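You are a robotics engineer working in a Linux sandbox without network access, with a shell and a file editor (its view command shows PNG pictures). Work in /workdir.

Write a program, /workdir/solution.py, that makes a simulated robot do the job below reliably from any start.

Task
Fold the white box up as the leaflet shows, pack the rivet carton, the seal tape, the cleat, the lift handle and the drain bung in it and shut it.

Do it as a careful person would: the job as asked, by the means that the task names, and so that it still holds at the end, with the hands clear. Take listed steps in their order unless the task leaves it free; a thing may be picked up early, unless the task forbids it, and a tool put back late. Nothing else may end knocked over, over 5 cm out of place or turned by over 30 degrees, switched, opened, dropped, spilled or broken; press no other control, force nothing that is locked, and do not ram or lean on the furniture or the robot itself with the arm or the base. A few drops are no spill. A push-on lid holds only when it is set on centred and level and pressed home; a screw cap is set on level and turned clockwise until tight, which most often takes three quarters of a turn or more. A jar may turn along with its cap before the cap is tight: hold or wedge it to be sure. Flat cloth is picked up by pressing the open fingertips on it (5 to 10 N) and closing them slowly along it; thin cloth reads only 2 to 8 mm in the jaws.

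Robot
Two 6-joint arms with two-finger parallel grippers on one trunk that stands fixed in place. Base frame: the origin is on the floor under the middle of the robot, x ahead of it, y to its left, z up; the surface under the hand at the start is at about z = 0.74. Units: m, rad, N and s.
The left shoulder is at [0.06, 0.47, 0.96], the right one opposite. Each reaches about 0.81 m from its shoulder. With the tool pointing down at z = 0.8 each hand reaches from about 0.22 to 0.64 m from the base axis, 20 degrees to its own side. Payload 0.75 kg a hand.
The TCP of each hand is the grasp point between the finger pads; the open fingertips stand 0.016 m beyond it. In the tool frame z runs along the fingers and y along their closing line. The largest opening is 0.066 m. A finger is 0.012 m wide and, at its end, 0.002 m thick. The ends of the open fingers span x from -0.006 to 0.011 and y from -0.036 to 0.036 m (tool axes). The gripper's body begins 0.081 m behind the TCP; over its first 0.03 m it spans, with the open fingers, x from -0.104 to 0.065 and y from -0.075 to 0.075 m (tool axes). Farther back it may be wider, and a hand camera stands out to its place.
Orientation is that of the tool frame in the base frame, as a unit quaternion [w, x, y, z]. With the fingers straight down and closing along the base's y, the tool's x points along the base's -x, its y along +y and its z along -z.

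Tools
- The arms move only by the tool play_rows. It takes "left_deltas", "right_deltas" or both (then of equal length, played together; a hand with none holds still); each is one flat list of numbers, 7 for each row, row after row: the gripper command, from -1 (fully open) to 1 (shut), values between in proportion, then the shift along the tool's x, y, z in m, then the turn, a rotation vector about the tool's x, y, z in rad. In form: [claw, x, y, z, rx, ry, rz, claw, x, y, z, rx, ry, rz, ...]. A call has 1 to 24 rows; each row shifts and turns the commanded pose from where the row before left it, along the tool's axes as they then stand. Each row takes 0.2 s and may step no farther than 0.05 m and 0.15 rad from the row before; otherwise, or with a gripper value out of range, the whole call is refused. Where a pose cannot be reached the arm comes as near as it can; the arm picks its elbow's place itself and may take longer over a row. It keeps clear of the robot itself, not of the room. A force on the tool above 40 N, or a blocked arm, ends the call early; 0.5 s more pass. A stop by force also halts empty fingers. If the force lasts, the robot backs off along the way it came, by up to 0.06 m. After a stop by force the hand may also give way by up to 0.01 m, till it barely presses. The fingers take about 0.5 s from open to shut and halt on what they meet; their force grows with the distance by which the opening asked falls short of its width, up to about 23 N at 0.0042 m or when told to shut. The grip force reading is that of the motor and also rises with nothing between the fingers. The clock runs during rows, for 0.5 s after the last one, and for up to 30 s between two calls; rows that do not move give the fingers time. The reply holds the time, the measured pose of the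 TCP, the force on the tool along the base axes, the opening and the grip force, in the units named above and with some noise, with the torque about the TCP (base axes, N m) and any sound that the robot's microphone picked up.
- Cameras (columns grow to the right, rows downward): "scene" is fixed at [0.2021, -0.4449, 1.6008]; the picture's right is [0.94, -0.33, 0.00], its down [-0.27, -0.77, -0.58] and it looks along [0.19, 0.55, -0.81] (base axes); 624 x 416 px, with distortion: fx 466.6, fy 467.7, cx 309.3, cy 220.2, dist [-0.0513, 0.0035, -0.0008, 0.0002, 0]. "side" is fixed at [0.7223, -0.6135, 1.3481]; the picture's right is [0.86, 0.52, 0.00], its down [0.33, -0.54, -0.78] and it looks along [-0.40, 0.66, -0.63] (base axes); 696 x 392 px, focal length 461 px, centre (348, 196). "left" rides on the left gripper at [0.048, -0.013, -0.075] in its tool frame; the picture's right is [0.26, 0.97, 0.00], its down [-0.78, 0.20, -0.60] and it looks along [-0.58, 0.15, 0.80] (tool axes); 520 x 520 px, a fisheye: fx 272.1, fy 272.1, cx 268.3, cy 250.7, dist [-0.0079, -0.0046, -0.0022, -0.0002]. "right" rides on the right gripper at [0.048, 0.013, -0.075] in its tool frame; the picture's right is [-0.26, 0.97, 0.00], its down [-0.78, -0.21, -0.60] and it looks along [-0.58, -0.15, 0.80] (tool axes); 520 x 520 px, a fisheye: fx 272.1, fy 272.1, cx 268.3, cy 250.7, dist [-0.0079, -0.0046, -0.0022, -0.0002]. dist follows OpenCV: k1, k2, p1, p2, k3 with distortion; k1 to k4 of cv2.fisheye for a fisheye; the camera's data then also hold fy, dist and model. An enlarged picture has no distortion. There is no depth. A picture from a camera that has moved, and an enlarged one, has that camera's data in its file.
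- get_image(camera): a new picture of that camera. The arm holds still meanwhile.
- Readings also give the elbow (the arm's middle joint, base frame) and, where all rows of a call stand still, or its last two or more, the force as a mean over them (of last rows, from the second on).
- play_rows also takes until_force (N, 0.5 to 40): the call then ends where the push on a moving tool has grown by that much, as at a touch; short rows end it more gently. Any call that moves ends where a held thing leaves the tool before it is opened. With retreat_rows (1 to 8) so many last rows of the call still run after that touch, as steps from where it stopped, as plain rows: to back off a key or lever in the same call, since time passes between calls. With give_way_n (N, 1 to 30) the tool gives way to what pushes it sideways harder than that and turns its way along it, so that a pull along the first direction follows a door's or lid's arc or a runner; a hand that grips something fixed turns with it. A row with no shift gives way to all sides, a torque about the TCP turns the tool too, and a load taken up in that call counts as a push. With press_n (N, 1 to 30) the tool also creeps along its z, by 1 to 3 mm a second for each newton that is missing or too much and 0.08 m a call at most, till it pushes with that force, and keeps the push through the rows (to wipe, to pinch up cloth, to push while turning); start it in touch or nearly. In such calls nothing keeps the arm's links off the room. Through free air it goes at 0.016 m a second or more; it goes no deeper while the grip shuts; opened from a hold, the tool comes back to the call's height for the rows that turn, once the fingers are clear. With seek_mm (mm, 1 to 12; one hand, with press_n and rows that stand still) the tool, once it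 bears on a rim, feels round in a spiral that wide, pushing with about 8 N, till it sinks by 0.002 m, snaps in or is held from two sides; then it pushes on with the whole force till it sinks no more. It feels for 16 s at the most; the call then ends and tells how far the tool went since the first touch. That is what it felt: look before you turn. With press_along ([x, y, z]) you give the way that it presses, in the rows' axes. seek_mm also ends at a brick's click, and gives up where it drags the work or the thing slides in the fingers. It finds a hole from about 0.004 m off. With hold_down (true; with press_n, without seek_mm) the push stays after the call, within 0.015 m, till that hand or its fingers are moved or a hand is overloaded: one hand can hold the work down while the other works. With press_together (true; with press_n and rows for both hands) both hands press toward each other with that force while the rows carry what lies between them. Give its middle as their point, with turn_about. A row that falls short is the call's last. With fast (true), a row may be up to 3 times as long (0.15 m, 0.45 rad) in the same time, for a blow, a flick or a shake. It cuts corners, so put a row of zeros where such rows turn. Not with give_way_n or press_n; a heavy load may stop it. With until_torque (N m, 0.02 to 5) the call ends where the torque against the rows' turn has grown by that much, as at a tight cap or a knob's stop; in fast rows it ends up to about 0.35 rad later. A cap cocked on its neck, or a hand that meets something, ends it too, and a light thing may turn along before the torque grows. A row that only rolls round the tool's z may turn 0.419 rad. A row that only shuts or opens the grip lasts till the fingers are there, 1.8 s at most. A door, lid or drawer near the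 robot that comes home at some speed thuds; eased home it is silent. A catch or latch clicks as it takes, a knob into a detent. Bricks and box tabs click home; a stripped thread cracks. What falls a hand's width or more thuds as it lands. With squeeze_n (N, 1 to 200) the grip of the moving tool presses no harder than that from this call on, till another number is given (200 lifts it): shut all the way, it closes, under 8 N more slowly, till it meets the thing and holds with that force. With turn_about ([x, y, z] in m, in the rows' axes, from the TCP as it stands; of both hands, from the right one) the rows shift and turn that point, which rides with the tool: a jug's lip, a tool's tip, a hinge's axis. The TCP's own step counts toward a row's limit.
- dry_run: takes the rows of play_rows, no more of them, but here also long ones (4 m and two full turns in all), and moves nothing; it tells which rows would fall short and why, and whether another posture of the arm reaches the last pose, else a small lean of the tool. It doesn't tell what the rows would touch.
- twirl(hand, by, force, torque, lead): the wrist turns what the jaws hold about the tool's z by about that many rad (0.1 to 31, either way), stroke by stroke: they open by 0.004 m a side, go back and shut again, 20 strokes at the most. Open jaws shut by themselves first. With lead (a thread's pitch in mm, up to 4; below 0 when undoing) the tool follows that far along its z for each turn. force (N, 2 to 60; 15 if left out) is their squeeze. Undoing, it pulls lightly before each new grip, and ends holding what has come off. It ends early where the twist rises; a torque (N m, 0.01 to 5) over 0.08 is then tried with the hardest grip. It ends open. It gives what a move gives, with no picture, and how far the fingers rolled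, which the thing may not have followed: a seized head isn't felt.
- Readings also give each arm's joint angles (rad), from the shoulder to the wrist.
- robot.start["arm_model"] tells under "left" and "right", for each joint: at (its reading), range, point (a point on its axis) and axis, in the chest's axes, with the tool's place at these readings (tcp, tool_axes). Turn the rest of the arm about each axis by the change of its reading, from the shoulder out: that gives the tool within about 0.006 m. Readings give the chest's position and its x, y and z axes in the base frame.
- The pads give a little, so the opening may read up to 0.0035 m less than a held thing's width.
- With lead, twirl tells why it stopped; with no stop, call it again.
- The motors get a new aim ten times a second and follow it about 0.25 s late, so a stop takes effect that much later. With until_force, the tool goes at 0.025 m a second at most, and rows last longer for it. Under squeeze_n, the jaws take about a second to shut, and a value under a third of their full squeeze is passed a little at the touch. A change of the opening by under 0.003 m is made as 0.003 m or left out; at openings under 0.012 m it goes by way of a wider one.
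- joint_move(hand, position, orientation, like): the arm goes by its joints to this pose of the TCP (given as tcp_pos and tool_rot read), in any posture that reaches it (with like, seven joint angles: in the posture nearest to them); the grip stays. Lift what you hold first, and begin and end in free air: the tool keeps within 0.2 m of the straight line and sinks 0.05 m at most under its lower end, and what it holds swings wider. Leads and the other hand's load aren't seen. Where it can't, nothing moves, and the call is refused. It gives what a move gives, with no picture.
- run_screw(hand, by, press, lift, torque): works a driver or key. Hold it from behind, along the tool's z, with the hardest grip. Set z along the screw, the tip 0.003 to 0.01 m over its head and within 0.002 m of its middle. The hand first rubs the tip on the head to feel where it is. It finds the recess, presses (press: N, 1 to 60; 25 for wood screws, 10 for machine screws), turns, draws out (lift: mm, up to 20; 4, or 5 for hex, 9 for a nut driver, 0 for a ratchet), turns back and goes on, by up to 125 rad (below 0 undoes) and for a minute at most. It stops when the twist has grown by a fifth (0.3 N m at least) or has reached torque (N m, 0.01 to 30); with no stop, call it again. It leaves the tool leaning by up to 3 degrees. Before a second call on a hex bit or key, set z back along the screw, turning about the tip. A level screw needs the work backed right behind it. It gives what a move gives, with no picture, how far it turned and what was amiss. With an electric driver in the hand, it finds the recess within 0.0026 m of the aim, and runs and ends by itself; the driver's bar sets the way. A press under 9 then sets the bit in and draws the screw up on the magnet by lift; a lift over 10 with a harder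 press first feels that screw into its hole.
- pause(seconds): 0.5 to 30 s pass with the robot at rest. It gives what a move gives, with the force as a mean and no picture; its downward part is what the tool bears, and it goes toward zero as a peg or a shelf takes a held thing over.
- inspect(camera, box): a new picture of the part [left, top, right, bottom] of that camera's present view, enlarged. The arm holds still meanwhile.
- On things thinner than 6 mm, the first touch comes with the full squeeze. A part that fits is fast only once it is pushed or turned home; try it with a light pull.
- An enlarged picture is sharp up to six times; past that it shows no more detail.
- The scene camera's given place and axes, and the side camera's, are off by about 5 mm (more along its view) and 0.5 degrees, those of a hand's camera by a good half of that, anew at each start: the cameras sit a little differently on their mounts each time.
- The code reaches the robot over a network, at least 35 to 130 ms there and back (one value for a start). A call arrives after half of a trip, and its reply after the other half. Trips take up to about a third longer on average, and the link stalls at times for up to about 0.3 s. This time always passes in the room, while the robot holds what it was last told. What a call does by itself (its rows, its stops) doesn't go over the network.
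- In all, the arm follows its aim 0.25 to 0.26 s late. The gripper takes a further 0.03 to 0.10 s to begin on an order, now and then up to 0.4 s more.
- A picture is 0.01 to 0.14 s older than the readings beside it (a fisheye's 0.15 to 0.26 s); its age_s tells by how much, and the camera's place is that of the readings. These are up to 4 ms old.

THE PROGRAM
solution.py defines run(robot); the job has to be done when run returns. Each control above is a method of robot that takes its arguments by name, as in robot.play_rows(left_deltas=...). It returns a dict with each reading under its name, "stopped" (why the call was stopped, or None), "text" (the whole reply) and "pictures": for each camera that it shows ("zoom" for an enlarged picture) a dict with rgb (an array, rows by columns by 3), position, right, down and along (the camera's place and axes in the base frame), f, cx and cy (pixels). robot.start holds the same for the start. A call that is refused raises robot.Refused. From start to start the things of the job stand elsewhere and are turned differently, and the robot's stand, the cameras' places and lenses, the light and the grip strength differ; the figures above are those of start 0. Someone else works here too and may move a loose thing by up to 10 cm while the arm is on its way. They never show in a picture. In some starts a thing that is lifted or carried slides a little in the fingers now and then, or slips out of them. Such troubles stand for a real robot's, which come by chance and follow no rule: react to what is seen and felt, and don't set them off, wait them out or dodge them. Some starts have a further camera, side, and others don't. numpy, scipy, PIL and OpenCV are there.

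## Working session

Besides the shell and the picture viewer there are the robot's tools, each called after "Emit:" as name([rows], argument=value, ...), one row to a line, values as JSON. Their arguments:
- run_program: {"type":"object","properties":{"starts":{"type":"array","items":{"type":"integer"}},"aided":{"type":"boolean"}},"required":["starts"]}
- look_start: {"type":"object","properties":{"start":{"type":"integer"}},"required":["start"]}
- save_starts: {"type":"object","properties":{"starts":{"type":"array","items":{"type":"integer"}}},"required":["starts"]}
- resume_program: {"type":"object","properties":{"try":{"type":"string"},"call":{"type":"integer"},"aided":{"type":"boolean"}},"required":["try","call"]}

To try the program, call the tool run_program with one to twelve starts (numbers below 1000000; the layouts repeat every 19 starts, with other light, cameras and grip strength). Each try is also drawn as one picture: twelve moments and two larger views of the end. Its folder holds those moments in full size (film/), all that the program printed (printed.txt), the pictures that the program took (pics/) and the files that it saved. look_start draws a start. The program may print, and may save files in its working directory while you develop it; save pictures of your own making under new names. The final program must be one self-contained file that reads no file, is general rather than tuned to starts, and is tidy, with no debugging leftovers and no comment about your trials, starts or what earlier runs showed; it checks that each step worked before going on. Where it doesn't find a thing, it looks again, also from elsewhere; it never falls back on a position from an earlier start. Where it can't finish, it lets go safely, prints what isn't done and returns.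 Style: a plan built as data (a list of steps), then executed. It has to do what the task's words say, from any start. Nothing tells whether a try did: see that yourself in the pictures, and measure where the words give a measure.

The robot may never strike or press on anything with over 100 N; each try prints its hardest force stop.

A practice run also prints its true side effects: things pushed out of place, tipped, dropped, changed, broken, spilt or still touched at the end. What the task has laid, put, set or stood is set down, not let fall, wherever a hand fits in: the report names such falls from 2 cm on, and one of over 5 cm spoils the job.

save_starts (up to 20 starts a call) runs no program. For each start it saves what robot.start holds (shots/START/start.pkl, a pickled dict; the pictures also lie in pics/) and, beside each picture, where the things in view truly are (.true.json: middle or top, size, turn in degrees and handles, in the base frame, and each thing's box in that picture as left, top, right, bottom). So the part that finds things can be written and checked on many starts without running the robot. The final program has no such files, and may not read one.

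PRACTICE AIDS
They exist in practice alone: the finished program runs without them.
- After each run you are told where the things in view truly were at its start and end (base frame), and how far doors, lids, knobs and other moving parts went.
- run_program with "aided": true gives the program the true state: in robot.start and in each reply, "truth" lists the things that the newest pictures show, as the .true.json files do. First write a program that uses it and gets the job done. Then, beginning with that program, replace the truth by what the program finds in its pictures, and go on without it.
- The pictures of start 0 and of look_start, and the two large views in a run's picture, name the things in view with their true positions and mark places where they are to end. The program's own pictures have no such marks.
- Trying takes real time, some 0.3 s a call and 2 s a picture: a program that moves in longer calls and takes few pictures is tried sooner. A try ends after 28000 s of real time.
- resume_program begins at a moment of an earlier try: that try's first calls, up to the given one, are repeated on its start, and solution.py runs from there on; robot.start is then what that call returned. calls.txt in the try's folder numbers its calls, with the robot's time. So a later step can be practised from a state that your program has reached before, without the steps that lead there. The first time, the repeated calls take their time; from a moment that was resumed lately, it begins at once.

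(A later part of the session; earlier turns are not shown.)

Emit:
run_program(starts=[467,433,434,435,436,437])

```text
start 467: the program ran to its end; ended at 1100 s after 604 calls; force stops 0; side effects: none; picture: runs/164_start467/film.png
truly, at the start (base frame, m): white box middle [0.436, 0.242, 0.741], turned 36.0 degrees; rivet carton middle [0.559, 0.044, 0.75], turned -89.0 degrees; white box inside top [0.435, 0.244, 0.743], turned 36.0 degrees; seal tape middle [0.622, -0.07, 0.749], turned -14.0 degrees; cleat middle [0.489, -0.026, 0.749], turned 74.0 degrees; lift handle middle [0.269, 0.052, 0.75], turned -88.0 degrees; drain bung middle [0.295, -0.041, 0.75], turned -7.0 degrees; lamp rocker middle [0.37, -0.23, 0.759], turned -87.0 degrees; white box back wall middle [0.376, 0.324, 0.741], turned to -0.0 degrees (shut 90.0, open 0.0); white box right back ear middle [0.478, 0.398, 0.741], turned to 0.0 degrees (shut 90.0, open 0.0); lamp rocker middle [0.37, -0.286, 0.759], turned -94.0 degrees; voltmeter middle [0.455, -0.245, 0.754], turned -86.0 degrees; white box lid middle [0.319, 0.401, 0.741], turned to 0.0 degrees (shut 90.0, open 0.0); white box left front ear middle [0.395, 0.085, 0.741], turned to -0.0 degrees (shut 90.0, open 0.0); white box right side middle [0.538, 0.317, 0.741], turned to 0.0 degrees (shut 90.0, open 0.0); white box left back ear middle [0.275, 0.249, 0.741], turned to 0.0 degrees (shut 90.0, open 0.0)
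truly, at the end (base frame, m): white box middle [0.345, 0.197, 0.741], turned -6.0 degrees; rivet carton middle [0.376, 0.195, 0.753], turned -94.0 degrees; white box inside top [0.346, 0.199, 0.743], turned -6.0 degrees; seal tape middle [0.327, 0.177, 0.752], turned 133.0 degrees; cleat middle [0.285, 0.203, 0.752], turned 83.0 degrees; lift handle middle [0.411, 0.19, 0.753], turned -96.0 degrees; drain bung middle [0.327, 0.234, 0.753], turned 84.0 degrees; horn rocker middle [0.37, -0.398, 0.759], turned -92.0 degrees; lamp rocker middle [0.37, -0.342, 0.759], turned -88.0 degrees; lamp rocker middle [0.37, -0.286, 0.759], turned -94.0 degrees; white box left back ear middle [0.28, 0.278, 0.766], turned to 89.4 degrees (shut 90.0, open 0.0); main switch grip middle [0.455, -0.388, 0.756], turned -96.0 degrees; white box back wall middle [0.354, 0.274, 0.766], turned to 87.5 degrees (shut 90.0, open 0.0); lamp rocker middle [0.37, -0.23, 0.759], turned -87.0 degrees; power outlet barrel middle [0.455, -0.32, 0.76], turned -90.0 degrees; white box lid middle [0.346, 0.204, 0.788], turned to 94.2 degrees (shut 90.0, open 0.0)
truly, parts that move: white box back wall turns from 90 (shut) to 0 (open) degrees: -0 at the start, -1.1 to 90.5 on the way, 87.5 at the end; white box right back ear turns from 90 (shut) to 0 (open) degrees: 0 at the start, -19.8 to 155.1 on the way, 86.3 at the end; white box lid turns from 90 (shut) to 0 (open) degrees: 0 at the start, -7.9 to 94.2 on the way, 94.2 at the end; white box left front ear turns from 90 (shut) to 0 (open) degrees: -0 at the start, -26.9 to 152.8 on the way, 89.6 at the end; white box right side turns from 90 (shut) to 0 (open) degrees: 0 at the start, 0 to 145.1 on the way, 89.6 at the end; white box left back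 ear turns from 90 (shut) to 0 (open) degrees: 0 at the start, -27.2 to 154.6 on the way, 89.4 at the end; white box lid flap turns from 90 (shut) to 0 (open) degrees: 0 at the start, -15.4 to 116.9 on the way, 85.5 at the end; white box left lid wing turns from 90 (shut) to 0 (open) degrees: 0 at the start, 0 to 164.3 on the way, 93.1 at the end
Done: find the blank and the things
Done: fold the far side up
Done: fold the near side up
Done: fold the near back ear in
Done: fold the far back ear in
Done: fold the far front ear in
Done: fold the near front ear in
Done: raise the front wall
Done: roll the inner wall over
Done: press the tabs home
Done: lift the lid off the table
Done: fold the far wing
Done: crease the far wing
Done: fold the near wing
Done: crease the near wing
Done: fold the flap
Done: bring the tray near the things
Done: pack the rivet carton
Done: pack the seal tape
Done: pack the cleat
Done: pack the lift handle
Done: pack the drain bung
Done: shut the lid
Done: take the hands away

start 433: the program ran to its end; ended at 1132 s after 651 calls; force stops 0; side effects: kit plug on the floor; picture: runs/164_start433/film.png
truly, at the start (base frame, m): white box middle [0.329, 0.251, 0.741], turned 28.0 degrees; rivet carton middle [0.441, -0.058, 0.75], turned -123.0 degrees; white box inside top [0.328, 0.252, 0.743], turned 28.0 degrees; seal tape middle [0.401, -0.154, 0.749], turned -178.0 degrees; cleat middle [0.583, -0.077, 0.749], turned 124.0 degrees; lift handle middle [0.279, -0.141, 0.75], turned -32.0 degrees; drain bung middle [0.281, -0.037, 0.75], turned 15.0 degrees; lamp rocker middle [0.32, -0.28, 0.759], turned -87.0 degrees; voltmeter middle [0.405, -0.295, 0.754], turned -86.0 degrees; cube relay middle [0.48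, -0.305, 0.758], turned -85.0 degrees; lamp rocker middle [0.32, -0.336, 0.759], turned -94.0 degrees; power outlet barrel middle [0.405, -0.37, 0.76], turned -90.0 degrees; cube relay middle [0.48, -0.371, 0.758], turned -93.0 degrees; lamp rocker middle [0.32, -0.392, 0.759], turned -88.0 degrees; white box front wall middle [0.376, 0.161, 0.741], turned to -0.0 degrees (shut 90.0, open 0.0); white box wall top middle [0.389, 0.136, 0.741], turned to -0.0 degrees (shut 90.0, open 0.0)
truly, at the end (base frame, m): white box middle [0.351, 0.116, 0.741], turned -8.0 degrees; rivet carton middle [0.377, 0.101, 0.753], turned -97.0 degrees; white box inside top [0.351, 0.118, 0.743], turned -8.0 degrees; seal tape middle [0.301, 0.17, 0.752], turned -171.0 degrees; cleat middle [0.262, 0.123, 0.756], turned 87.0 degrees; lift handle middle [0.415, 0.099, 0.753], turned -98.0 degrees; drain bung middle [0.025, 1.479, 0.01], turned -94.0 degrees; lamp rocker middle [0.32, -0.392, 0.759], turned -88.0 degrees; horn rocker middle [0.32, -0.448, 0.759], turned -92.0 degrees; lamp rocker middle [0.32, -0.336, 0.759], turned -94.0 degrees; lamp rocker middle [0.32, -0.28, 0.759], turned -87.0 degrees; power outlet barrel middle [0.405, -0.37, 0.76], turned -90.0 degrees; main switch grip middle [0.405, -0.438, 0.756], turned -96.0 degrees; voltmeter middle [0.405, -0.295, 0.754], turned -86.0 degrees; cube relay middle [0.48, -0.371, 0.758], turned -93.0 degrees; cube relay middle [0.48, -0.305, 0.758], turned -85.0 degrees
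truly, parts that move: white box front wall turns from 90 (shut) to 0 (open) degrees: -0 at the start, -1.7 to 90.6 on the way, 89.4 at the end; white box wall top turns from 90 (shut) to 0 (open) degrees: -0 at the start, -0.1 to 97.5 on the way, 90 at the end; white box lid turns from 90 (shut) to 0 (open) degrees: -0 at the start, -5.3 to 82.3 on the way, 81.7 at the end; white box back wall turns from 90 (shut) to 0 (open) degrees: -0 at the start, -1.1 to 90.5 on the way, 86.3 at the end; white box right back ear turns from 90 (shut) to 0 (open) degrees: 0 at the start, -34.4 to 153.8 on the way, 89.4 at the end; white box right side turns from 90 (shut) to 0 (open) degrees: 0 at the start, 0 to 150.2 on the way, 89.8 at the end; white box right lid wing turns from 90 (shut) to 0 (open) degrees: 0 at the start, -0.1 to 164.8 on the way, 92.8 at the end; white box left back ear turns from 90 (shut) to 0 (open) degrees: 0 at the start, -34.4 to 154 on the way, 89.3 at the end
Done: find the blank and the things
Done: fold the far side up
Done: fold the near side up
Done: fold the near back ear in
Done: fold the far back ear in
Done: fold the far front ear in
Done: fold the near front ear in
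Done: raise the front wall
Done: roll the inner wall over
Done: press the tabs home
Done: lift the lid off the table
Done: fold the far wing
Done: crease the far wing
Done: fold the near wing
Done: crease the near wing
Done: fold the flap
Done: bring the tray near the things
Done: pack the rivet carton
Done: pack the seal tape
Done: pack the cleat
Done: pack the lift handle
Done: pack the drain bung
Could not shut the lid: the box was not found.
Not done: shut the lid; take the hands away

start 434: the program ran to its end; ended at 1054 s after 577 calls; force stops 0; side effects: none; picture: runs/164_start434/film.png
truly, at the start (base frame, m): white box middle [0.38, 0.1, 0.741], turned -15.0 degrees; rivet carton middle [0.636, -0.178, 0.75], turned 83.0 degrees; white box inside top [0.38, 0.101, 0.743], turned -15.0 degrees; seal tape middle [0.312, -0.163, 0.749], turned -89.0 degrees; cleat middle [0.502, -0.126, 0.749], turned 120.0 degrees; lift handle middle [0.607, -0.09, 0.75], turned 157.0 degrees; drain bung middle [0.421, -0.116, 0.75], turned 7.0 degrees; white box front wall middle [0.354, 0.002, 0.741], turned to -0.0 degrees (shut 90.0, open 0.0); white box left side middle [0.258, 0.132, 0.741], turned to 0.0 degrees (shut 90.0, open 0.0); white box wall top middle [0.347, -0.025, 0.741], turned to -0.0 degrees (shut 90.0, open 0.0); white box left front ear middle [0.232, 0.033, 0.741], turned to -0.0 degrees (shut 90.0, open 0.0); white box inner wall middle [0.34, -0.051, 0.741], turned to -0.0 degrees (shut 90.0, open 0.0); white box back wall middle [0.406, 0.198, 0.741], turned to -0.0 degrees (shut 90.0, open 0.0); white box right side middle [0.502, 0.068, 0.741], turned to 0.0 degrees (shut 90.0, open 0.0); white box left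 back ear middle [0.284, 0.229, 0.741], turned to 0.0 degrees (shut 90.0, open 0.0); white box right front ear middle [0.475, -0.031, 0.741], turned to -0.0 degrees (shut 90.0, open 0.0)
truly, at the end (base frame, m): white box middle [0.342, 0.067, 0.741], turned -9.0 degrees; rivet carton middle [0.371, 0.058, 0.753], turned 81.0 degrees; white box inside top [0.343, 0.069, 0.743], turned -9.0 degrees; seal tape middle [0.316, 0.049, 0.752], turned 152.0 degrees; cleat middle [0.279, 0.077, 0.752], turned 80.0 degrees; lift handle middle [0.408, 0.052, 0.753], turned -99.0 degrees; drain bung middle [0.336, 0.098, 0.753], turned 81.0 degrees; lamp rocker middle [0.37, -0.386, 0.759], turned -94.0 degrees; lamp rocker middle [0.37, -0.442, 0.759], turned -88.0 degrees; lamp rocker middle [0.37, -0.33, 0.759], turned -87.0 degrees; horn rocker middle [0.37, -0.498, 0.759], turned -92.0 degrees; power outlet barrel middle [0.455, -0.42, 0.76], turned -90.0 degrees; voltmeter middle [0.455, -0.345, 0.754], turned -86.0 degrees; main switch grip middle [0.455, -0.488, 0.756], turned -96.0 degrees; cube relay middle [0.53, -0.421, 0.758], turned -93.0 degrees; cube relay middle [0.53, -0.355, 0.758], turned -85.0 degrees
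truly, parts that move: white box front wall turns from 90 (shut) to 0 (open) degrees: -0 at the start, -3.9 to 90.9 on the way, 89.4 at the end; white box left side turns from 90 (shut) to 0 (open) degrees: 0 at the start, 0 to 148.7 on the way, 89.6 at the end; white box wall top turns from 90 (shut) to 0 (open) degrees: -0 at the start, -0.1 to 97.3 on the way, 90.2 at the end; white box left front ear turns from 90 (shut) to 0 (open) degrees: -0 at the start, -28.7 to 152.6 on the way, 89.6 at the end; white box inner wall turns from 90 (shut) to 0 (open) degrees: -0 at the start, -0 to 109.6 on the way, 88.9 at the end; white box back wall turns from 90 (shut) to 0 (open) degrees: -0 at the start, -1.1 to 90.5 on the way, 87.4 at the end; white box right side turns from 90 (shut) to 0 (open) degrees: 0 at the start, 0 to 146 on the way, 89.7 at the end; white box left back ear turns from 90 (shut) to 0 (open) degrees: 0 at the start, -29 to 152.9 on the way, 85.6 at the end
Done: find the blank and the things
Done: fold the far side up
Done: fold the near side up
Done: fold the near back ear in
Done: fold the far back ear in
Done: fold the far front ear in
Done: fold the near front ear in
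Done: raise the front wall
Done: roll the inner wall over
Done: press the tabs home
Done: lift the lid off the table
Done: fold the far wing
Done: crease the far wing
Done: fold the near wing
Done: crease the near wing
Done: fold the flap
Done: bring the tray near the things
Done: pack the rivet carton
Done: pack the seal tape
Done: pack the cleat
Done: pack the lift handle
Done: pack the drain bung
Done: shut the lid
Done: take the hands away

start 435: the program ran to its end; ended at 889 s after 497 calls; force stops 0; side effects: none; picture: runs/164_start435/film.png
truly, at the start (base frame, m): white box middle [0.331, 0.182, 0.741], turned 34.0 degrees; rivet carton middle [0.511, -0.04, 0.75], turned 90.0 degrees; white box inside top [0.33, 0.183, 0.743], turned 34.0 degrees; seal tape middle [0.504, -0.235, 0.749], turned 27.0 degrees; cleat middle [0.569, -0.124, 0.749], turned 178.0 degrees; lift handle middle [0.417, -0.061, 0.75], turned 60.0 degrees; drain bung middle [0.411, -0.204, 0.75], turned -23.0 degrees; lamp rocker middle [0.32, -0.33, 0.759], turned -87.0 degrees; voltmeter middle [0.405, -0.345, 0.754], turned -86.0 degrees; cube relay middle [0.48, -0.355, 0.758], turned -85.0 degrees; lamp rocker middle [0.32, -0.386, 0.759], turned -94.0 degrees; white box left front ear middle [0.283, 0.027, 0.741], turned to -0.0 degrees (shut 90.0, open 0.0); white box left side middle [0.226, 0.112, 0.741], turned to 0.0 degrees (shut 90.0, open 0.0); power outlet barrel middle [0.405, -0.42, 0.76], turned -90.0 degrees; white box front wall middle [0.387, 0.098, 0.741], turned to -0.0 degrees (shut 90.0, open 0.0); cube relay middle [0.48, -0.421, 0.758], turned -93.0 degrees
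truly, at the end (base frame, m): white box middle [0.342, 0.098, 0.741], turned -10.0 degrees; rivet carton middle [0.371, 0.093, 0.753], turned 81.0 degrees; white box inside top [0.343, 0.099, 0.743], turned -10.0 degrees; seal tape middle [0.315, 0.075, 0.752], turned 52.0 degrees; cleat middle [0.282, 0.109, 0.752], turned -101.0 degrees; drain bung middle [0.325, 0.13, 0.753], turned 80.0 degrees; lamp rocker middle [0.32, -0.386, 0.759], turned -94.0 degrees; lamp rocker middle [0.32, -0.442, 0.759], turned -88.0 degrees; lamp rocker middle [0.32, -0.33, 0.759], turned -87.0 degrees; horn rocker middle [0.32, -0.498, 0.759], turned -92.0 degrees; power outlet barrel middle [0.405, -0.42, 0.76], turned -90.0 degrees; voltmeter middle [0.405, -0.345, 0.754], turned -86.0 degrees; main switch grip middle [0.405, -0.488, 0.756], turned -96.0 degrees; cube relay middle [0.48, -0.421, 0.758], turned -93.0 degrees; cube relay middle [0.48, -0.355, 0.758], turned -85.0 degrees; white box left back ear middle [0.282, 0.183, 0.766], turned to 89.4 degrees (shut 90.0, open 0.0)
truly, parts that move: white box left front ear turns from 90 (shut) to 0 (open) degrees: -0 at the start, -27.8 to 153.1 on the way, 89.6 at the end; white box left side turns from 90 (shut) to 0 (open) degrees: 0 at the start, 0 to 148.3 on the way, 89.7 at the end; white box front wall turns from 90 (shut) to 0 (open) degrees: -0 at the start, -3 to 90.6 on the way, 89.4 at the end; white box right lid wing turns from 90 (shut) to 0 (open) degrees: 0 at the start, 0 to 165.4 on the way, 94.5 at the end; white box lid turns from 90 (shut) to 0 (open) degrees: -0 at the start, -9.6 to 93.5 on the way, 93.1 at the end; white box right back ear turns from 90 (shut) to 0 (open) degrees: 0 at the start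, -51.8 to 152.9 on the way, 90.1 at the end; white box back wall turns from 90 (shut) to 0 (open) degrees: -0 at the start, -1 to 90.5 on the way, 87.5 at the end; white box right side turns from 90 (shut) to 0 (open) degrees: 0 at the start, -0.1 to 155.3 on the way, 89.9 at the end
Done: find the blank and the things
Done: fold the far side up
Done: fold the near side up
Done: fold the near back ear in
Done: fold the far back ear in
Done: fold the far front ear in
Done: fold the near front ear in
Done: raise the front wall
Done: roll the inner wall over
Done: press the tabs home
Done: lift the lid off the table
Done: fold the far wing
Done: crease the far wing
Done: fold the near wing
Done: crease the near wing
Done: fold the flap
Done: bring the tray near the things
Done: pack the rivet carton
Done: pack the seal tape
Done: pack the cleat
Done: pack the lift handle
Done: pack the drain bung
Done: shut the lid
Done: take the hands away

start 436: the program ran to its end; ended at 979 s after 529 calls; force stops 0; side effects: none; picture: runs/164_start436/film.png
truly, at the start (base frame, m): white box middle [0.362, 0.187, 0.741], turned 16.0 degrees; rivet carton middle [0.283, -0.16, 0.75], turned -20.0 degrees; white box inside top [0.362, 0.188, 0.743], turned 16.0 degrees; seal tape middle [0.555, -0.169, 0.749], turned 166.0 degrees; cleat middle [0.403, -0.036, 0.749], turned -156.0 degrees; lift handle middle [0.431, -0.117, 0.75], turned -31.0 degrees; drain bung middle [0.292, -0.063, 0.75], turned 0.0 degrees; lamp rocker middle [0.37, -0.33, 0.759], turned -87.0 degrees; voltmeter middle [0.455, -0.345, 0.754], turned -86.0 degrees; lamp rocker middle [0.37, -0.386, 0.759], turned -94.0 degrees; white box front wall middle [0.391, 0.09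, 0.741], turned to -0.0 degrees (shut 90.0, open 0.0); cube relay middle [0.53, -0.355, 0.758], turned -85.0 degrees; white box wall top middle [0.399, 0.063, 0.741], turned to -0.0 degrees (shut 90.0, open 0.0); white box left front ear middle [0.27, 0.053, 0.741], turned to -0.0 degrees (shut 90.0, open 0.0); white box left side middle [0.241, 0.151, 0.741], turned to 0.0 degrees (shut 90.0, open 0.0); white box inner wall middle [0.407, 0.037, 0.741], turned to -0.0 degrees (shut 90.0, open 0.0)
truly, at the end (base frame, m): white box middle [0.344, 0.134, 0.741], turned -2.0 degrees; rivet carton middle [0.373, 0.131, 0.753], turned -90.0 degrees; white box inside top [0.344, 0.135, 0.743], turned -2.0 degrees; seal tape middle [0.321, 0.108, 0.752], turned -174.0 degrees; cleat middle [0.281, 0.134, 0.752], turned -91.0 degrees; lift handle middle [0.41, 0.135, 0.753], turned 89.0 degrees; drain bung middle [0.323, 0.164, 0.753], turned 88.0 degrees; lamp rocker middle [0.37, -0.386, 0.759], turned -94.0 degrees; lamp rocker middle [0.37, -0.442, 0.759], turned -88.0 degrees; lamp rocker middle [0.37, -0.33, 0.759], turned -87.0 degrees; horn rocker middle [0.37, -0.498, 0.759], turned -92.0 degrees; power outlet barrel middle [0.455, -0.42, 0.76], turned -90.0 degrees; voltmeter middle [0.455, -0.345, 0.754], turned -86.0 degrees; main switch grip middle [0.455, -0.488, 0.756], turned -96.0 degrees; white box left back ear middle [0.272, 0.209, 0.766], turned to 89.4 degrees (shut 90.0, open 0.0); white box back wall middle [0.346, 0.211, 0.766], turned to 87.5 degrees (shut 90.0, open 0.0)
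truly, parts that move: white box front wall turns from 90 (shut) to 0 (open) degrees: -0 at the start, -2.2 to 90.6 on the way, 89.4 at the end; white box wall top turns from 90 (shut) to 0 (open) degrees: -0 at the start, -0.1 to 97.4 on the way, 88.4 at the end; white box left front ear turns from 90 (shut) to 0 (open) degrees: -0 at the start, -35.9 to 153.8 on the way, 89.6 at the end; white box left side turns from 90 (shut) to 0 (open) degrees: 0 at the start, 0 to 150.8 on the way, 89.9 at the end; white box inner wall turns from 90 (shut) to 0 (open) degrees: -0 at the start, -0 to 110 on the way, 90.8 at the end; white box lid flap turns from 90 (shut) to 0 (open) degrees: 0 at the start, -12.8 to 116.8 on the way, 86.6 at the end; white box lid turns from 90 (shut) to 0 (open) degrees: 0 at the start, -6.6 to 93.1 on the way, 93.1 at the end; white box left lid wing turns from 90 (shut) to 0 (open) degrees: 0 at the start, 0 to 165.4 on the way, 94.3 at the end
Done: find the blank and the things
Done: fold the far side up
Done: fold the near side up
Done: fold the near back ear in
Done: fold the far back ear in
Done: fold the far front ear in
Done: fold the near front ear in
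Done: raise the front wall
Done: roll the inner wall over
Done: press the tabs home
Done: lift the lid off the table
Done: fold the far wing
Done: crease the far wing
Done: fold the near wing
Done: crease the near wing
Done: fold the flap
Done: bring the tray near the things
Done: pack the rivet carton
Done: pack the seal tape
Done: pack the cleat
Done: pack the lift handle
Done: pack the drain bung
Done: shut the lid
Done: take the hands away

start 437: the program ran to its end; ended at 939 s after 531 calls; force stops 0; side effects: none; picture: runs/164_start437/film.png
truly, at the start (base frame, m): white box middle [0.323, 0.141, 0.741], turned -16.0 degrees; rivet carton middle [0.587, -0.137, 0.75], turned -1.0 degrees; white box inside top [0.323, 0.143, 0.743], turned -16.0 degrees; seal tape middle [0.674, -0.138, 0.749], turned 147.0 degrees; cleat middle [0.443, -0.148, 0.749], turned -155.0 degrees; lift handle middle [0.492, -0.263, 0.75], turned 152.0 degrees; drain bung middle [0.324, -0.156, 0.75], turned 24.0 degrees; lamp rocker middle [0.37, -0.33, 0.759], turned -87.0 degrees; voltmeter middle [0.455, -0.345, 0.754], turned -86.0 degrees; cube relay middle [0.53, -0.355, 0.758], turned -85.0 degrees; lamp rocker middle [0.37, -0.386, 0.759], turned -94.0 degrees; power outlet barrel middle [0.455, -0.42, 0.76], turned -90.0 degrees; cube relay middle [0.53, -0.421, 0.758], turned -93.0 degrees; white box front wall middle [0.295, 0.044, 0.741], turned to -0.0 degrees (shut 90.0, open 0.0); lamp rocker middle [0.37, -0.442, 0.759], turned -88.0 degrees; white box wall top middle [0.287, 0.017, 0.741], turned to -0.0 degrees (shut 90.0, open 0.0)
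truly, at the end (base frame, m): white box middle [0.362, 0.067, 0.741], turned -9.0 degrees; rivet carton middle [0.39, 0.062, 0.753], turned 78.0 degrees; white box inside top [0.362, 0.069, 0.743], turned -9.0 degrees; seal tape middle [0.334, 0.047, 0.752], turned 154.0 degrees; cleat middle [0.299, 0.075, 0.752], turned -100.0 degrees; lift handle middle [0.425, 0.055, 0.753], turned 81.0 degrees; drain bung middle [0.342, 0.1, 0.753], turned 81.0 degrees; lamp rocker middle [0.37, -0.386, 0.759], turned -94.0 degrees; lamp rocker middle [0.37, -0.442, 0.759], turned -88.0 degrees; lamp rocker middle [0.37, -0.33, 0.759], turned -87.0 degrees; horn rocker middle [0.37, -0.498, 0.759], turned -92.0 degrees; power outlet barrel middle [0.455, -0.42, 0.76], turned -90.0 degrees; voltmeter middle [0.455, -0.345, 0.754], turned -86.0 degrees; main switch grip middle [0.455, -0.488, 0.756], turned -96.0 degrees; cube relay middle [0.53, -0.421, 0.758], turned -93.0 degrees; cube relay middle [0.53, -0.355, 0.758], turned -85.0 degrees
truly, parts that move: white box front wall turns from 90 (shut) to 0 (open) degrees: -0 at the start, -2.9 to 90.8 on the way, 89.4 at the end; white box wall top turns from 90 (shut) to 0 (open) degrees: -0 at the start, -0 to 97.2 on the way, 88.5 at the end; white box left lid wing turns from 90 (shut) to 0 (open) degrees: 0 at the start, 0 to 165.5 on the way, 93.9 at the end; white box lid flap turns from 90 (shut) to 0 (open) degrees: 0 at the start, -14.8 to 117.3 on the way, 85.1 at the end; white box back wall turns from 90 (shut) to 0 (open) degrees: -0 at the start, -1 to 90.5 on the way, 87.6 at the end; white box lid turns from 90 (shut) to 0 (open) degrees: 0 at the start, -7.6 to 94.6 on the way, 94.6 at the end; white box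 left back ear turns from 90 (shut) to 0 (open) degrees: 0 at the start, -27.2 to 155.1 on the way, 86.2 at the end; white box right back ear turns from 90 (shut) to 0 (open) degrees: 0 at the start, -28.5 to 153.1 on the way, 90.1 at the end
Done: find the blank and the things
Done: fold the far side up
Done: fold the near side up
Done: fold the near back ear in
Done: fold the far back ear in
Done: fold the far front ear in
Done: fold the near front ear in
Done: raise the front wall
Done: roll the inner wall over
Done: press the tabs home
Done: lift the lid off the table
Done: fold the far wing
Done: crease the far wing
Done: fold the near wing
Done: crease the near wing
Done: fold the flap
Done: bring the tray near the things
Done: pack the rivet carton
Done: pack the seal tape
Done: pack the cleat
Done: pack the lift handle
Done: pack the drain bung
Done: shut the lid
Done: take the hands away
```

```bash
cd /workdir && P=runs/164_start433/pics; ls $P | grep png | awk -F_ '$1>430' | sed 's/.png//; s/_zoom/z/; s/_left/L/; s/_right/R/' | tr '\n' ' '; python3 dev/mont.py 7 250 $(ls $P/*_left.png $P/*_right.png | sort | awk -F/ '{split($4,a,"_"); if (a[1]>440) print}' | head -28)
```

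```text
432z 433L 434z 437z 438L 439z 446z 447L 448z 456z 457L 458z 462R 468z 469R 470z 476R 485R 487R 494z 495R 496z 503R 518R 524z 525R 526z 532R 539z 540R 541z 550L 558z 559L 560z 569z 570R 571L 572z 587L 590R 591z 592R 593L 594z 599z 600R 601L 602z 619L 621R 622z 623R 624L 625z 629z 630R 631L 632z 652L 654R 655z 656R 657L 658z 660L 662R 663z 664R 665L 666z 668L 670R 671z 672R 673L 674z 680L 682R 683z 684R 685L 686z 688L 690R 691z 692R 693L 694z 697L 699R 700z 701R 702L 703z 
```

View /workdir/pics/a.png

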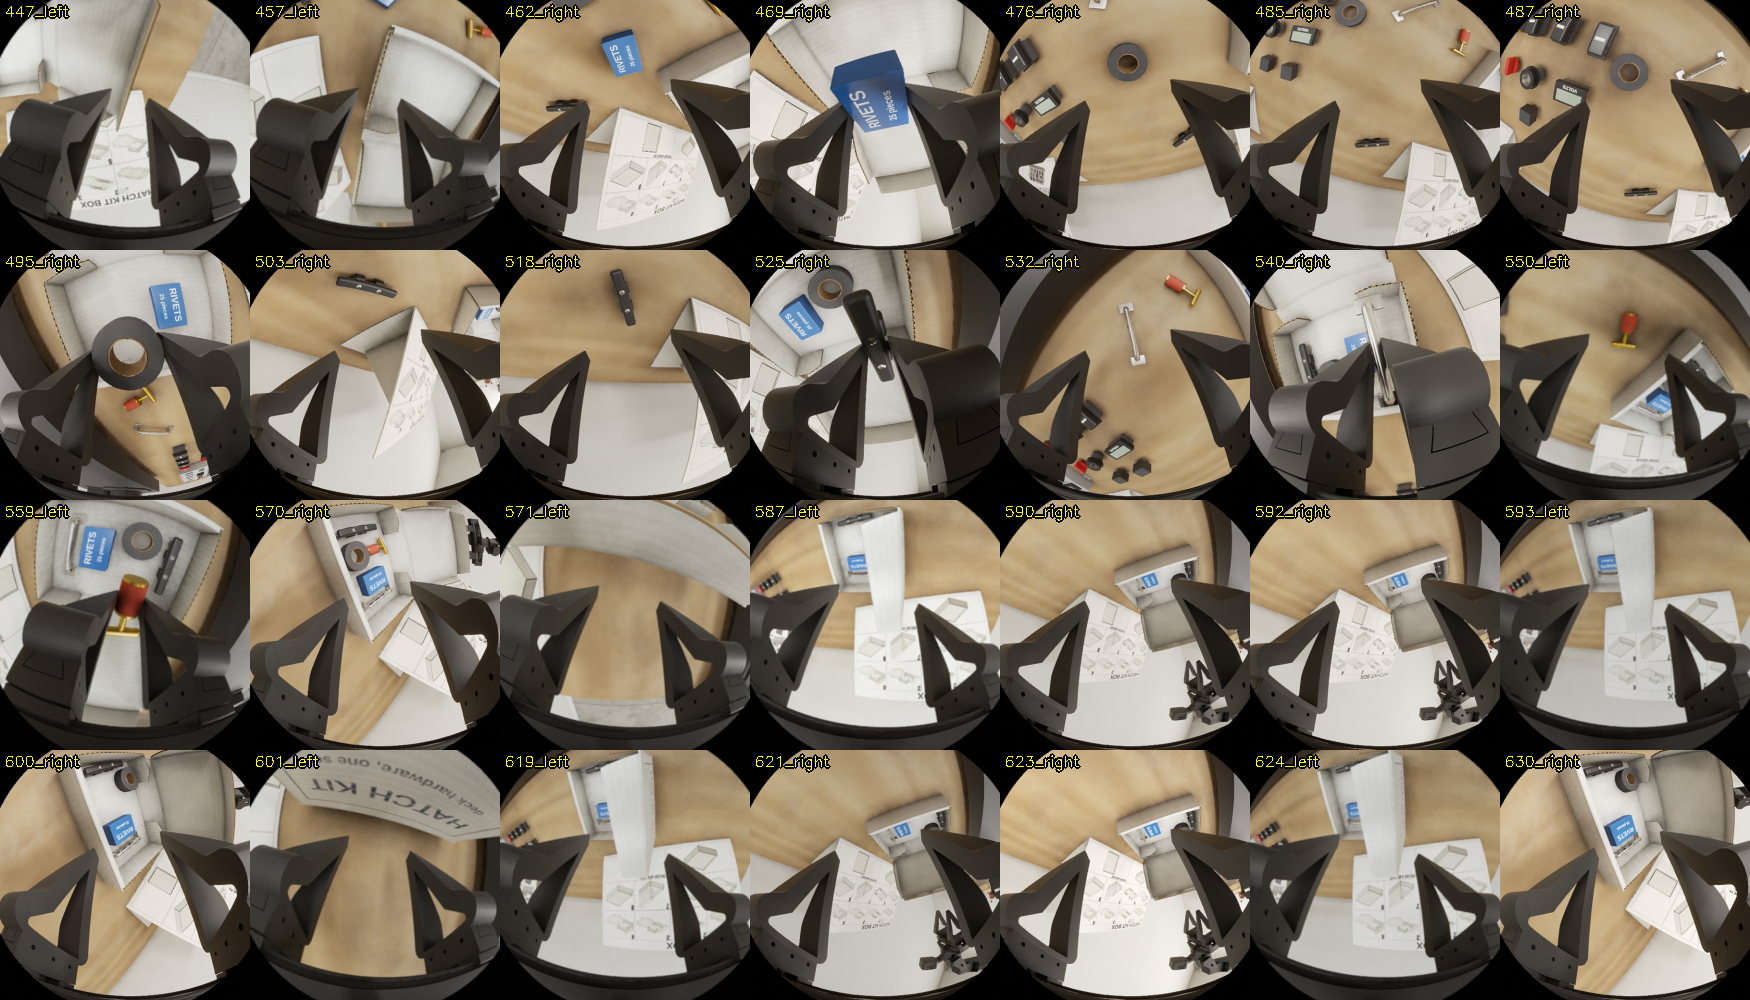

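```bash
cd /workdir && sed -n 653,720p dev/job.py; P=runs/164_start433/pics; awk 'NR>515 && NR<560{printf "%s:%s:%s ", $1,$2,substr($4,1,4)}' runs/164_start433/calls.txt; python3 - <<'E'
import cv2,sys
sys.path.insert(0,'/workdir/dev'); from mont import mont
P='runs/164_start433/pics/'
mont([cv2.imread(P+'559_left.png')[0:300,110:470],cv2.imread(P+'570_right.png')[0:300,90:420],cv2.imread(P+'600_right.png')[0:300,90:420],P+'569_zoom.png',P+'591_zoom.png'],3,380)
E
```

```text
        require(not any(splayed(self.box, views, side + " wing") for side in SIDES.values()), "a wing sticks out")

    def shut_lid(self):
        """Raise the back wall, fold the lid down with the wings inside, tuck the flap in and press the lid home."""
        rig = self.rig

        def lid_angle():
            _, v, z = self.local("left")
            return np.degrees(np.arctan2(76.5 - v, z - 50.6)) + 1.5

        def paths(box):
            return [{"left": lid_raise(box)[::3], "right": from_front(box, -100, 40)},
                    {"left": [lid_push(box, a, 90) for a in (60, 84)],
                     "right": [flap_push(box, 60, 66, 10), from_front(box, -62, 62)]}]

        rig.ground.mark(self.loose_things())
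        if self.box["lid"] < 20:  # a lid that is bent already leaves no room for taking the tray by a side
            self.make_room(paths)
        self.go("right", from_front(self.box, -100, 40).but(gap=0.05), 0.08)
        self.go("left", lid_raise(self.box)[0])
        self.watch(*HANDS, loose={"back": (15, 70)})
        box = self.box
        rig.move(right=[from_front(box, *place) for place in ((-100, 100), (-100, 40), (-80, 40))])
        self.box = box.copy({"back": 50, "lid": 38})
        rig.move(speed=0.08, left=lid_raise(box))
        rig.move(speed=0.04, left=[lid_push(box, *step) for step in np.linspace((max(box["lid"], 30), 60), (60, 90), 4)])
        show(f"lid {lid_angle():.0f}"), peek(r=0, cams=["right"])
        require(lid_angle() > 53, "the wings did not go in")
        rig.move(right=[from_front(box, -105, z) for z in (50, 115)])
        lid = lid_angle()
        rig.move(right=flap_push(box, lid, box["flap"], 10))
        rig.settle("right", 0.002, tries=2)
        show(f"ready {lid:.0f}"), peek(r=0, cams=["right"])
        rig.move(speed=0.04, right=[flap_push(box, lid, a) for a in (box["flap"], 82, 98)])
        show("tuck"), peek(r=0, cams=["right"])
        rig.move(speed=0.03, left=lid_push(box, 70, 90, 1), right=from_front(box, -63, 69))
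        show("entry"), peek(r=0, cams=["right"])
        for place in ((-61, 60), (-55, 64), (-50, 65), (-45, 66)):  # a flap that lands on the wall is pushed off inwards
            rig.move(speed=0.02, left=lid_push(box, 78, 90, 1), right=from_front(box, *place))
            show(f"over {lid_angle():.1f}"), peek(r=0, cams=["right"])
            if lid_angle() > 76:
                break
        require(lid_angle() > 76, "the flap does not clear the wall")
        rig.move(speed=0.03, left=lid_push(box, 84, 90, 5), right=from_front(box, -74, 62))
        show(f"in {lid_angle():.0f}"), peek(r=0, cams=["right"])
        require(lid_angle() > 80, "the flap did not go in")
        rig.move(right=[from_front(box, -110, 75), from_front(box, -150, 120).but(gap=0.06)])
        rig.move(speed=0.04, rest=10, left=lid_push(box, 90, 90, 16))
        show("down", "left"), peek(r=0, cams=["right"])
        self.box = box.copy({"back": 88, "lid": 92, "flap": 88})
        self.lift("left", by=0.14)
        rig.wait(3)

    # ------------------------------------------------------------ when a step has failed
    def stand_back(self):
        """Set down what is held, let go and take the hands away."""
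        rig = self.rig
        for h in HANDS:
            with contextlib.suppress(Trouble):
                if h in self.taken_at:
                    back = self.taken_at.pop(h).but(gap=0)
                    above = rig.goal[h].but(UP * max(back.p[2] + CARRY - rig.goal[h].p[2], 0))
                    rig.move(squeeze=7, **{h: [above] + rig.detour(h, above, back.but(UP * CARRY)) + [back]})
            with contextlib.suppress(Trouble):
                if np.linalg.norm(rig.goal[h].p - PARK[h].p) > 0.01:
                    self.let_go(h, min(rig.gap(h) + 0.016, OPEN), 0.06)
        if self.box:
            self.box = pitched(self.box, 0)
516:911.1:play 517:911.2:insp 518:911.2:get_ 519:911.3:get_ 520:911.4:insp 521:913.8:play 522:919.0:play 523:921.7:play 524:923.5:play 525:924.5:play 526:926.2:play 527:927.8:play 528:928.9:play 529:930.1:play 530:932.3:play 531:934.4:play 532:939.1:play 533:944.1:play 534:946.6:play 535:946.7:get_ 536:950.1:play 537:950.1:get_ 538:950.2:insp 539:950.2:get_ 540:950.3:get_ 541:950.4:insp 542:958.1:play 543:958.9:play 544:964.3:play 545:966.4:play 546:966.5:insp 547:966.5:get_ 548:966.6:get_ 549:966.6:insp 550:969.0:play 551:972.1:play 552:974.1:play 553:975.9:play 554:976.9:play 555:978.7:play 556:980.1:play 557:981.2:play 558:982.2:play 559:983.5:play 
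```

View /workdir/pics/a.png

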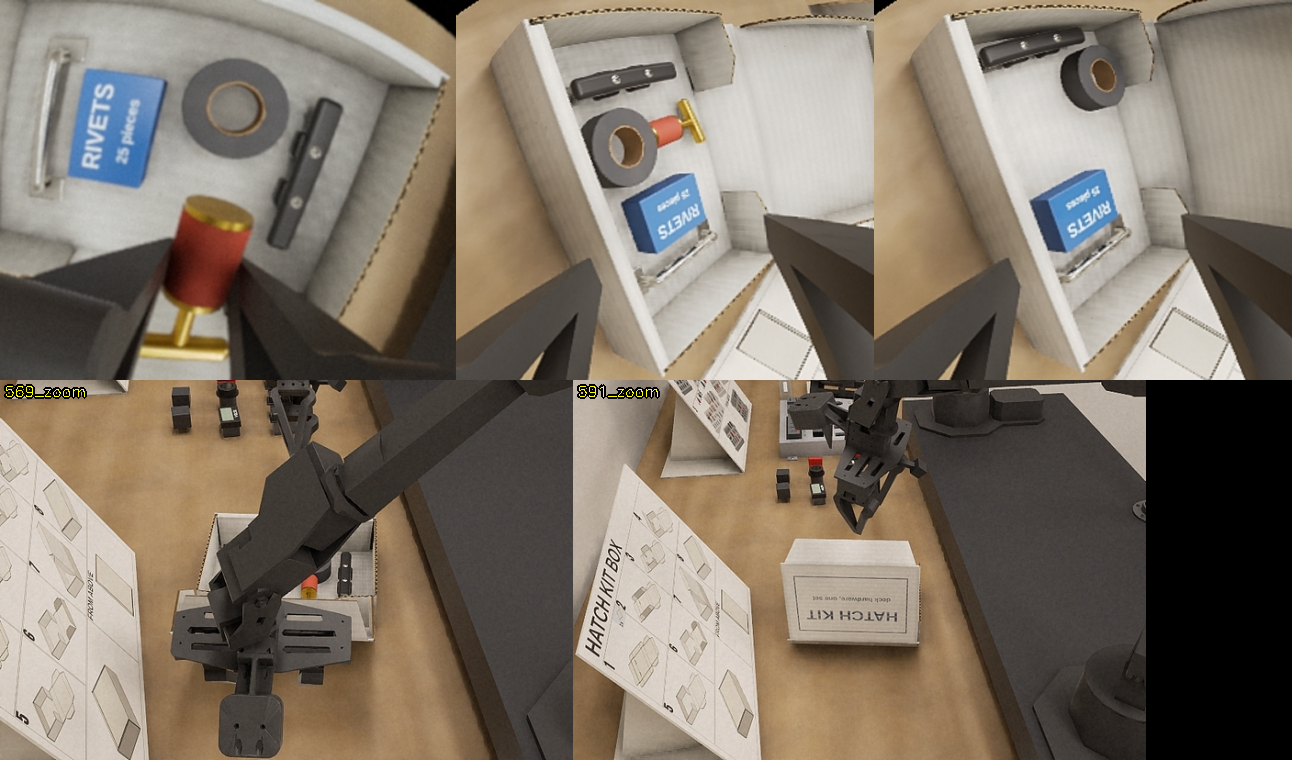

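```bash
cd /workdir && cat > solution.py <<'E'
def run(robot):
    print(robot.start["text"][-420:], robot.start["stopped"])
    for c in ("right", "scene"):
        r = robot.get_image(camera=c)
        print(c, [(t["name"][-9:], t.get("now") or t.get("centre"), t.get("tilt")) for t in r["truth"] if t["name"] in ("white box", "seal tape", "drain bung", "cleat", "white box lid", "white box inner wall", "white box lid flap")])
E
ls runs/164_start433/film
```

```text
00_0s.png
01_33s.png
02_74s.png
03_128s.png
04_184s.png
05_260s.png
06_403s.png
07_559s.png
08_732s.png
09_855s.png
10_1000s.png
11_1132s.png
```

Emit:
resume_program(try="164_start433", call=523, aided=true)

```text
start 433: the program ran to its end; ended at 922 s after 2 calls; force stops 0; side effects: kit plug on the floor; kit box front is still touched; kit box lid is still touched; picture: runs/165_start433/film.png
truly, at the start (base frame, m): white box middle [0.329, 0.251, 0.741], turned 28.0 degrees; rivet carton middle [0.441, -0.058, 0.75], turned -123.0 degrees; white box inside top [0.328, 0.252, 0.743], turned 28.0 degrees; seal tape middle [0.401, -0.154, 0.749], turned -178.0 degrees; cleat middle [0.583, -0.077, 0.749], turned 124.0 degrees; lift handle middle [0.279, -0.141, 0.75], turned -32.0 degrees; drain bung middle [0.281, -0.037, 0.75], turned 15.0 degrees; lamp rocker middle [0.32, -0.28, 0.759], turned -87.0 degrees; voltmeter middle [0.405, -0.295, 0.754], turned -86.0 degrees; cube relay middle [0.48, -0.305, 0.758], turned -85.0 degrees; lamp rocker middle [0.32, -0.336, 0.759], turned -94.0 degrees; power outlet barrel middle [0.405, -0.37, 0.76], turned -90.0 degrees; cube relay middle [0.48, -0.371, 0.758], turned -93.0 degrees; lamp rocker middle [0.32, -0.392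, 0.759], turned -88.0 degrees; white box front wall middle [0.376, 0.161, 0.741], turned to -0.0 degrees (shut 90.0, open 0.0); white box wall top middle [0.389, 0.136, 0.741], turned to -0.0 degrees (shut 90.0, open 0.0)
truly, at the end (base frame, m): white box middle [0.352, 0.1, 0.741], turned -10.0 degrees; rivet carton middle [0.378, 0.087, 0.753], turned -99.0 degrees; white box inside top [0.353, 0.101, 0.743], turned -10.0 degrees; seal tape middle [0.303, 0.155, 0.752], turned -172.0 degrees; cleat middle [0.265, 0.116, 0.752], turned 86.0 degrees; lift handle middle [0.415, 0.085, 0.753], turned -99.0 degrees; drain bung middle [0.025, 1.479, 0.01], turned -94.0 degrees; white box wall top middle [0.34, 0.027, 0.791], turned to 89.5 degrees (shut 90.0, open 0.0); white box lid middle [0.355, 0.114, 0.827], turned to 58.4 degrees (shut 90.0, open 0.0); white box front wall middle [0.34, 0.024, 0.766], turned to 89.4 degrees (shut 90.0, open 0.0); white box inner wall middle [0.341, 0.031, 0.766], turned to 89.6 degrees (shut 90.0, open 0.0); white box lid flap middle [0.342, 0.037, 0.853], turned to 65.1 degrees (shut 90.0, open 0.0); white box left front ear middle [0.269, 0.039, 0.766], turned to 89.6 degrees (shut 90.0, open 0.0); white box right front ear middle [0.411, 0.015, 0.766], turned to 89.6 degrees (shut 90.0, open 0.0); white box left lid wing middle [0.257, 0.118, 0.813], turned to 89.9 degrees (shut 90.0, open 0.0); white box back wall middle [0.365, 0.175, 0.766], turned to 90.5 degrees (shut 90.0, open 0.0)
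truly, parts that move: white box front wall turns from 90 (shut) to 0 (open) degrees: -0 at the start, -1.7 to 90.5 on the way, 89.4 at the end; white box wall top turns from 90 (shut) to 0 (open) degrees: -0 at the start, -0.1 to 97.5 on the way, 89.5 at the end; white box lid turns from 90 (shut) to 0 (open) degrees: -0 at the start, -5.3 to 58.4 on the way, 58.4 at the end; white box back wall turns from 90 (shut) to 0 (open) degrees: -0 at the start, -1.1 to 90.5 on the way, 90.5 at the end; white box right back ear turns from 90 (shut) to 0 (open) degrees: 0 at the start, -34.4 to 153.8 on the way, 85.8 at the end; white box right side turns from 90 (shut) to 0 (open) degrees: 0 at the start, 0 to 150.2 on the way, 89.8 at the end; white box right lid wing turns from 90 (shut) to 0 (open) degrees: 0 at the start, -0.1 to 164.8 on the way, 93.7 at the end; white box left back ear turns from 90 (shut) to 0 (open) degrees: 0 at the start, -34.4 to 154 on the way, 85.7 at the end
: [0.021, 0.099, 0.9, 0.425]
right_ft_force: [-2.3, -3.1, 1.7]
right_ft_torque: [-0.04, 0.0, 0.05]
right_grip_width: 0.0
right_gripper_force: 16.8
right_joint angles: [0.916, 0.672, 0.0, 1.82, 1.97, 0.408, -0.703]
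right_elbow: [0.202, -0.2849, 1.158]
left joints allow a turn about the tool's z of: [4.538, -1.396]
chest position: [-0.0001, 0.0001, 0.9599]
chest axes: [[1.0, 0.0, 0.0], [0.0, 1.0, 0.0], [0.0, 0.0, 1.0]] None
right [('white box', [0.352, 0.1, 0.741], 0), ('seal tape', [0.303, 0.155, 0.752], 0), ('cleat', [0.265, 0.116, 0.752], 0), ('rain bung', [0.025, 1.479, 0.01], 165), ('e box lid', 58.4, None), ('nner wall', 89.6, None), (' lid flap', 65.1, None)]
scene [('white box', [0.352, 0.1, 0.741], 0), ('seal tape', [0.303, 0.155, 0.752], 0), ('cleat', [0.265, 0.116, 0.752], 0), ('rain bung', [0.025, 1.479, 0.01], 165), ('e box lid', 58.4, None), ('nner wall', 89.6, None), (' lid flap', 65.1, None)]
```

Emit:
resume_program(try="164_start433", call=521, aided=true)

```text
start 433: the program ran to its end; ended at 914 s after 2 calls; force stops 0; side effects: kit plug on the floor; kit box front is still touched; kit box flap is still touched; picture: runs/166_start433/film.png
truly, at the start (base frame, m): white box middle [0.329, 0.251, 0.741], turned 28.0 degrees; rivet carton middle [0.441, -0.058, 0.75], turned -123.0 degrees; white box inside top [0.328, 0.252, 0.743], turned 28.0 degrees; seal tape middle [0.401, -0.154, 0.749], turned -178.0 degrees; cleat middle [0.583, -0.077, 0.749], turned 124.0 degrees; lift handle middle [0.279, -0.141, 0.75], turned -32.0 degrees; drain bung middle [0.281, -0.037, 0.75], turned 15.0 degrees; lamp rocker middle [0.32, -0.28, 0.759], turned -87.0 degrees; voltmeter middle [0.405, -0.295, 0.754], turned -86.0 degrees; cube relay middle [0.48, -0.305, 0.758], turned -85.0 degrees; lamp rocker middle [0.32, -0.336, 0.759], turned -94.0 degrees; power outlet barrel middle [0.405, -0.37, 0.76], turned -90.0 degrees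; cube relay middle [0.48, -0.371, 0.758], turned -93.0 degrees; lamp rocker middle [0.32, -0.392, 0.759], turned -88.0 degrees; white box front wall middle [0.376, 0.161, 0.741], turned to -0.0 degrees (shut 90.0, open 0.0); white box wall top middle [0.389, 0.136, 0.741], turned to -0.0 degrees (shut 90.0, open 0.0)
truly, at the end (base frame, m): white box middle [0.347, 0.099, 0.742], turned -9.0 degrees; rivet carton middle [0.376, 0.095, 0.755], turned -100.0 degrees; white box inside top [0.347, 0.101, 0.744], turned -9.0 degrees; seal tape middle [0.315, 0.088, 0.758], turned 36.0 degrees; cleat middle [0.28, 0.111, 0.755], turned 80.0 degrees; lift handle middle [0.413, 0.09, 0.755], turned -99.0 degrees; drain bung middle [0.327, 0.145, 0.763], turned 45.0 degrees; white box wall top middle [0.335, 0.028, 0.792], turned to 89.9 degrees (shut 90.0, open 0.0); white box front wall middle [0.335, 0.024, 0.768], turned to 90.9 degrees (shut 90.0, open 0.0); white box inner wall middle [0.336, 0.031, 0.768], turned to 89.3 degrees (shut 90.0, open 0.0); white box lid flap middle [0.383, 0.318, 0.881], turned to 65.3 degrees (shut 90.0, open 0.0); white box right front ear middle [0.406, 0.016, 0.767], turned to 90.0 degrees (shut 90.0, open 0.0); white box left front ear middle [0.264, 0.04, 0.768], turned to 91.0 degrees (shut 90.0, open 0.0); white box lid middle [0.375, 0.268, 0.817], turned to -0.1 degrees (shut 90.0, open 0.0); white box left lid wing middle [0.278, 0.274, 0.834], turned to 92.8 degrees (shut 90.0, open 0.0); white box right side middle [0.447, 0.083, 0.767], turned to 89.8 degrees (shut 90.0, open 0.0)
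truly, parts that move: white box front wall turns from 90 (shut) to 0 (open) degrees: -0 at the start, -1.7 to 90.9 on the way, 90.9 at the end; white box wall top turns from 90 (shut) to 0 (open) degrees: -0 at the start, -0.1 to 97.5 on the way, 89.9 at the end; white box lid turns from 90 (shut) to 0 (open) degrees: -0 at the start, -5.3 to 13 on the way, -0.1 at the end; white box back wall turns from 90 (shut) to 0 (open) degrees: -0 at the start, -1.1 to 39.5 on the way, 39.2 at the end; white box right back ear turns from 90 (shut) to 0 (open) degrees: 0 at the start, -34.4 to 153.8 on the way, 85.8 at the end; white box right side turns from 90 (shut) to 0 (open) degrees: 0 at the start, 0 to 150.2 on the way, 89.8 at the end; white box right lid wing turns from 90 (shut) to 0 (open) degrees: 0 at the start, -0.1 to 164.8 on the way, 93.7 at the end; white box left back ear turns from 90 (shut) to 0 (open) degrees: 0 at the start, -34.4 to 154 on the way, 85.7 at the end
.02, 0.099, 0.899, 0.427]
right_ft_force: [-3.0, -3.9, 1.8]
right_ft_torque: [0.04, 0.06, 0.06]
right_grip_width: 0.0
right_gripper_force: 16.8
right_joint angles: [0.916, 0.668, 0.0, 1.824, 1.976, 0.412, -0.707]
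right_elbow: [0.202, -0.2849, 1.158]
right joints allow a turn about the tool's z of: [3.665, -2.269]
chest position: [-0.0001, 0.0001, 0.9599]
chest axes: [[1.0, 0.0, 0.0], [0.0, 1.0, 0.0], [0.0, 0.0, 1.0]] None
right [('white box', [0.345, 0.101, 0.741], 0), ('seal tape', [0.318, 0.082, 0.752], 0), ('cleat', [0.28, 0.111, 0.752], 0), ('rain bung', [0.327, 0.134, 0.753], 11), ('nner wall', 89.3, None), (' lid flap', 65.3, None), ('e box lid', -0.1, None)]
scene [('white box', [0.345, 0.101, 0.741], 0), ('seal tape', [0.319, 0.083, 0.752], 0), ('cleat', [0.28, 0.112, 0.752], 0), ('rain bung', [0.327, 0.134, 0.753], 11), ('nner wall', 89.3, None), (' lid flap', 65.3, None), ('e box lid', -0.1, None)]
```

```bash
cd /workdir && grep -n "def from_front" -A6 dev/moves.py; grep -n "def lid_raise" -A12 dev/moves.py; grep -n "def lid_push" -A10 dev/moves.py; grep -n "def flap_push" -A8 dev/moves.py; grep -n '"shut the lid"' dev/job.py
```

```text
163:def from_front(box, v, z):
164-    """The shut fingertips, leaning towards the box's front."""
165-    return at(box, (0, v, z), lean(50, 90), 180, 0)
166-
167-
168-def flap_push(box, lid, flap, clear=0):
169-    """The fingertips on the outside of the flap."""
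250:def lid_raise(box):
251-    """From behind the open lid till the back wall stands and the lid begins to fold."""
252-    if box["lid"] < 20:
253-        return ([lid_lift(box, box["back"], 15)] + [lid_lift(box, a) for a in np.linspace(box["back"], 90, 6)]
254-                + [lid_push(box, *a) for a in ((6, 100), (10, 60), (20, 58))])
255-    upright = lid_push(box, box["lid"], 60)
256-    return [upright.but(p=swung(box, "back", upright, a).p) for a in np.linspace(box["back"] - 115, 0, 7)]
257-
258-
259-def look_down(hand, p, tilt):
260-    """A place to look down on the table at p from."""
261-    z = lean(tilt, bearing(hand, p))
262-    return Goal([*p[:2], TABLE] - 0.15 * z, aim(z, x=level(bearing(hand, p) + 180)), OPEN)
156:def lid_push(box, angle, reach, force=0):
157-    """The fingertips on the lid, which is folded by angle, reach mm from its crease."""
158-    corner = 1.5 + 5.5 * abs(np.cos(np.radians(angle + 32)))
159-    up, v = polar(reach, -angle) + polar(corner, 90 - angle)
160-    return at(box, (0, 76.5 + v, 50.6 + up), lean(32, -90), -90, 50, -force * UP)
161-
162-
163-def from_front(box, v, z):
164-    """The shut fingertips, leaning towards the box's front."""
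165-    return at(box, (0, v, z), lean(50, 90), 180, 0)
166-
168:def flap_push(box, lid, flap, clear=0):
169-    """The fingertips on the outside of the flap."""
170-    up, v = polar(142.9, -lid) + polar(31, -lid - flap) + polar(2 + clear, 90 - lid - flap)
171-    return from_front(box, 76.5 + v, 50.6 + up)
172-
173-
174-def wing_pinch(box, s, steps, out=0):
175-    """One finger on the wing's edge, the other behind the lid; each step is the wing's angle and the jaws' skew."""
176-    name, path = SIDES[s] + " wing", []
739:    ("shut the lid", Job.shut_box, (), LID),
```

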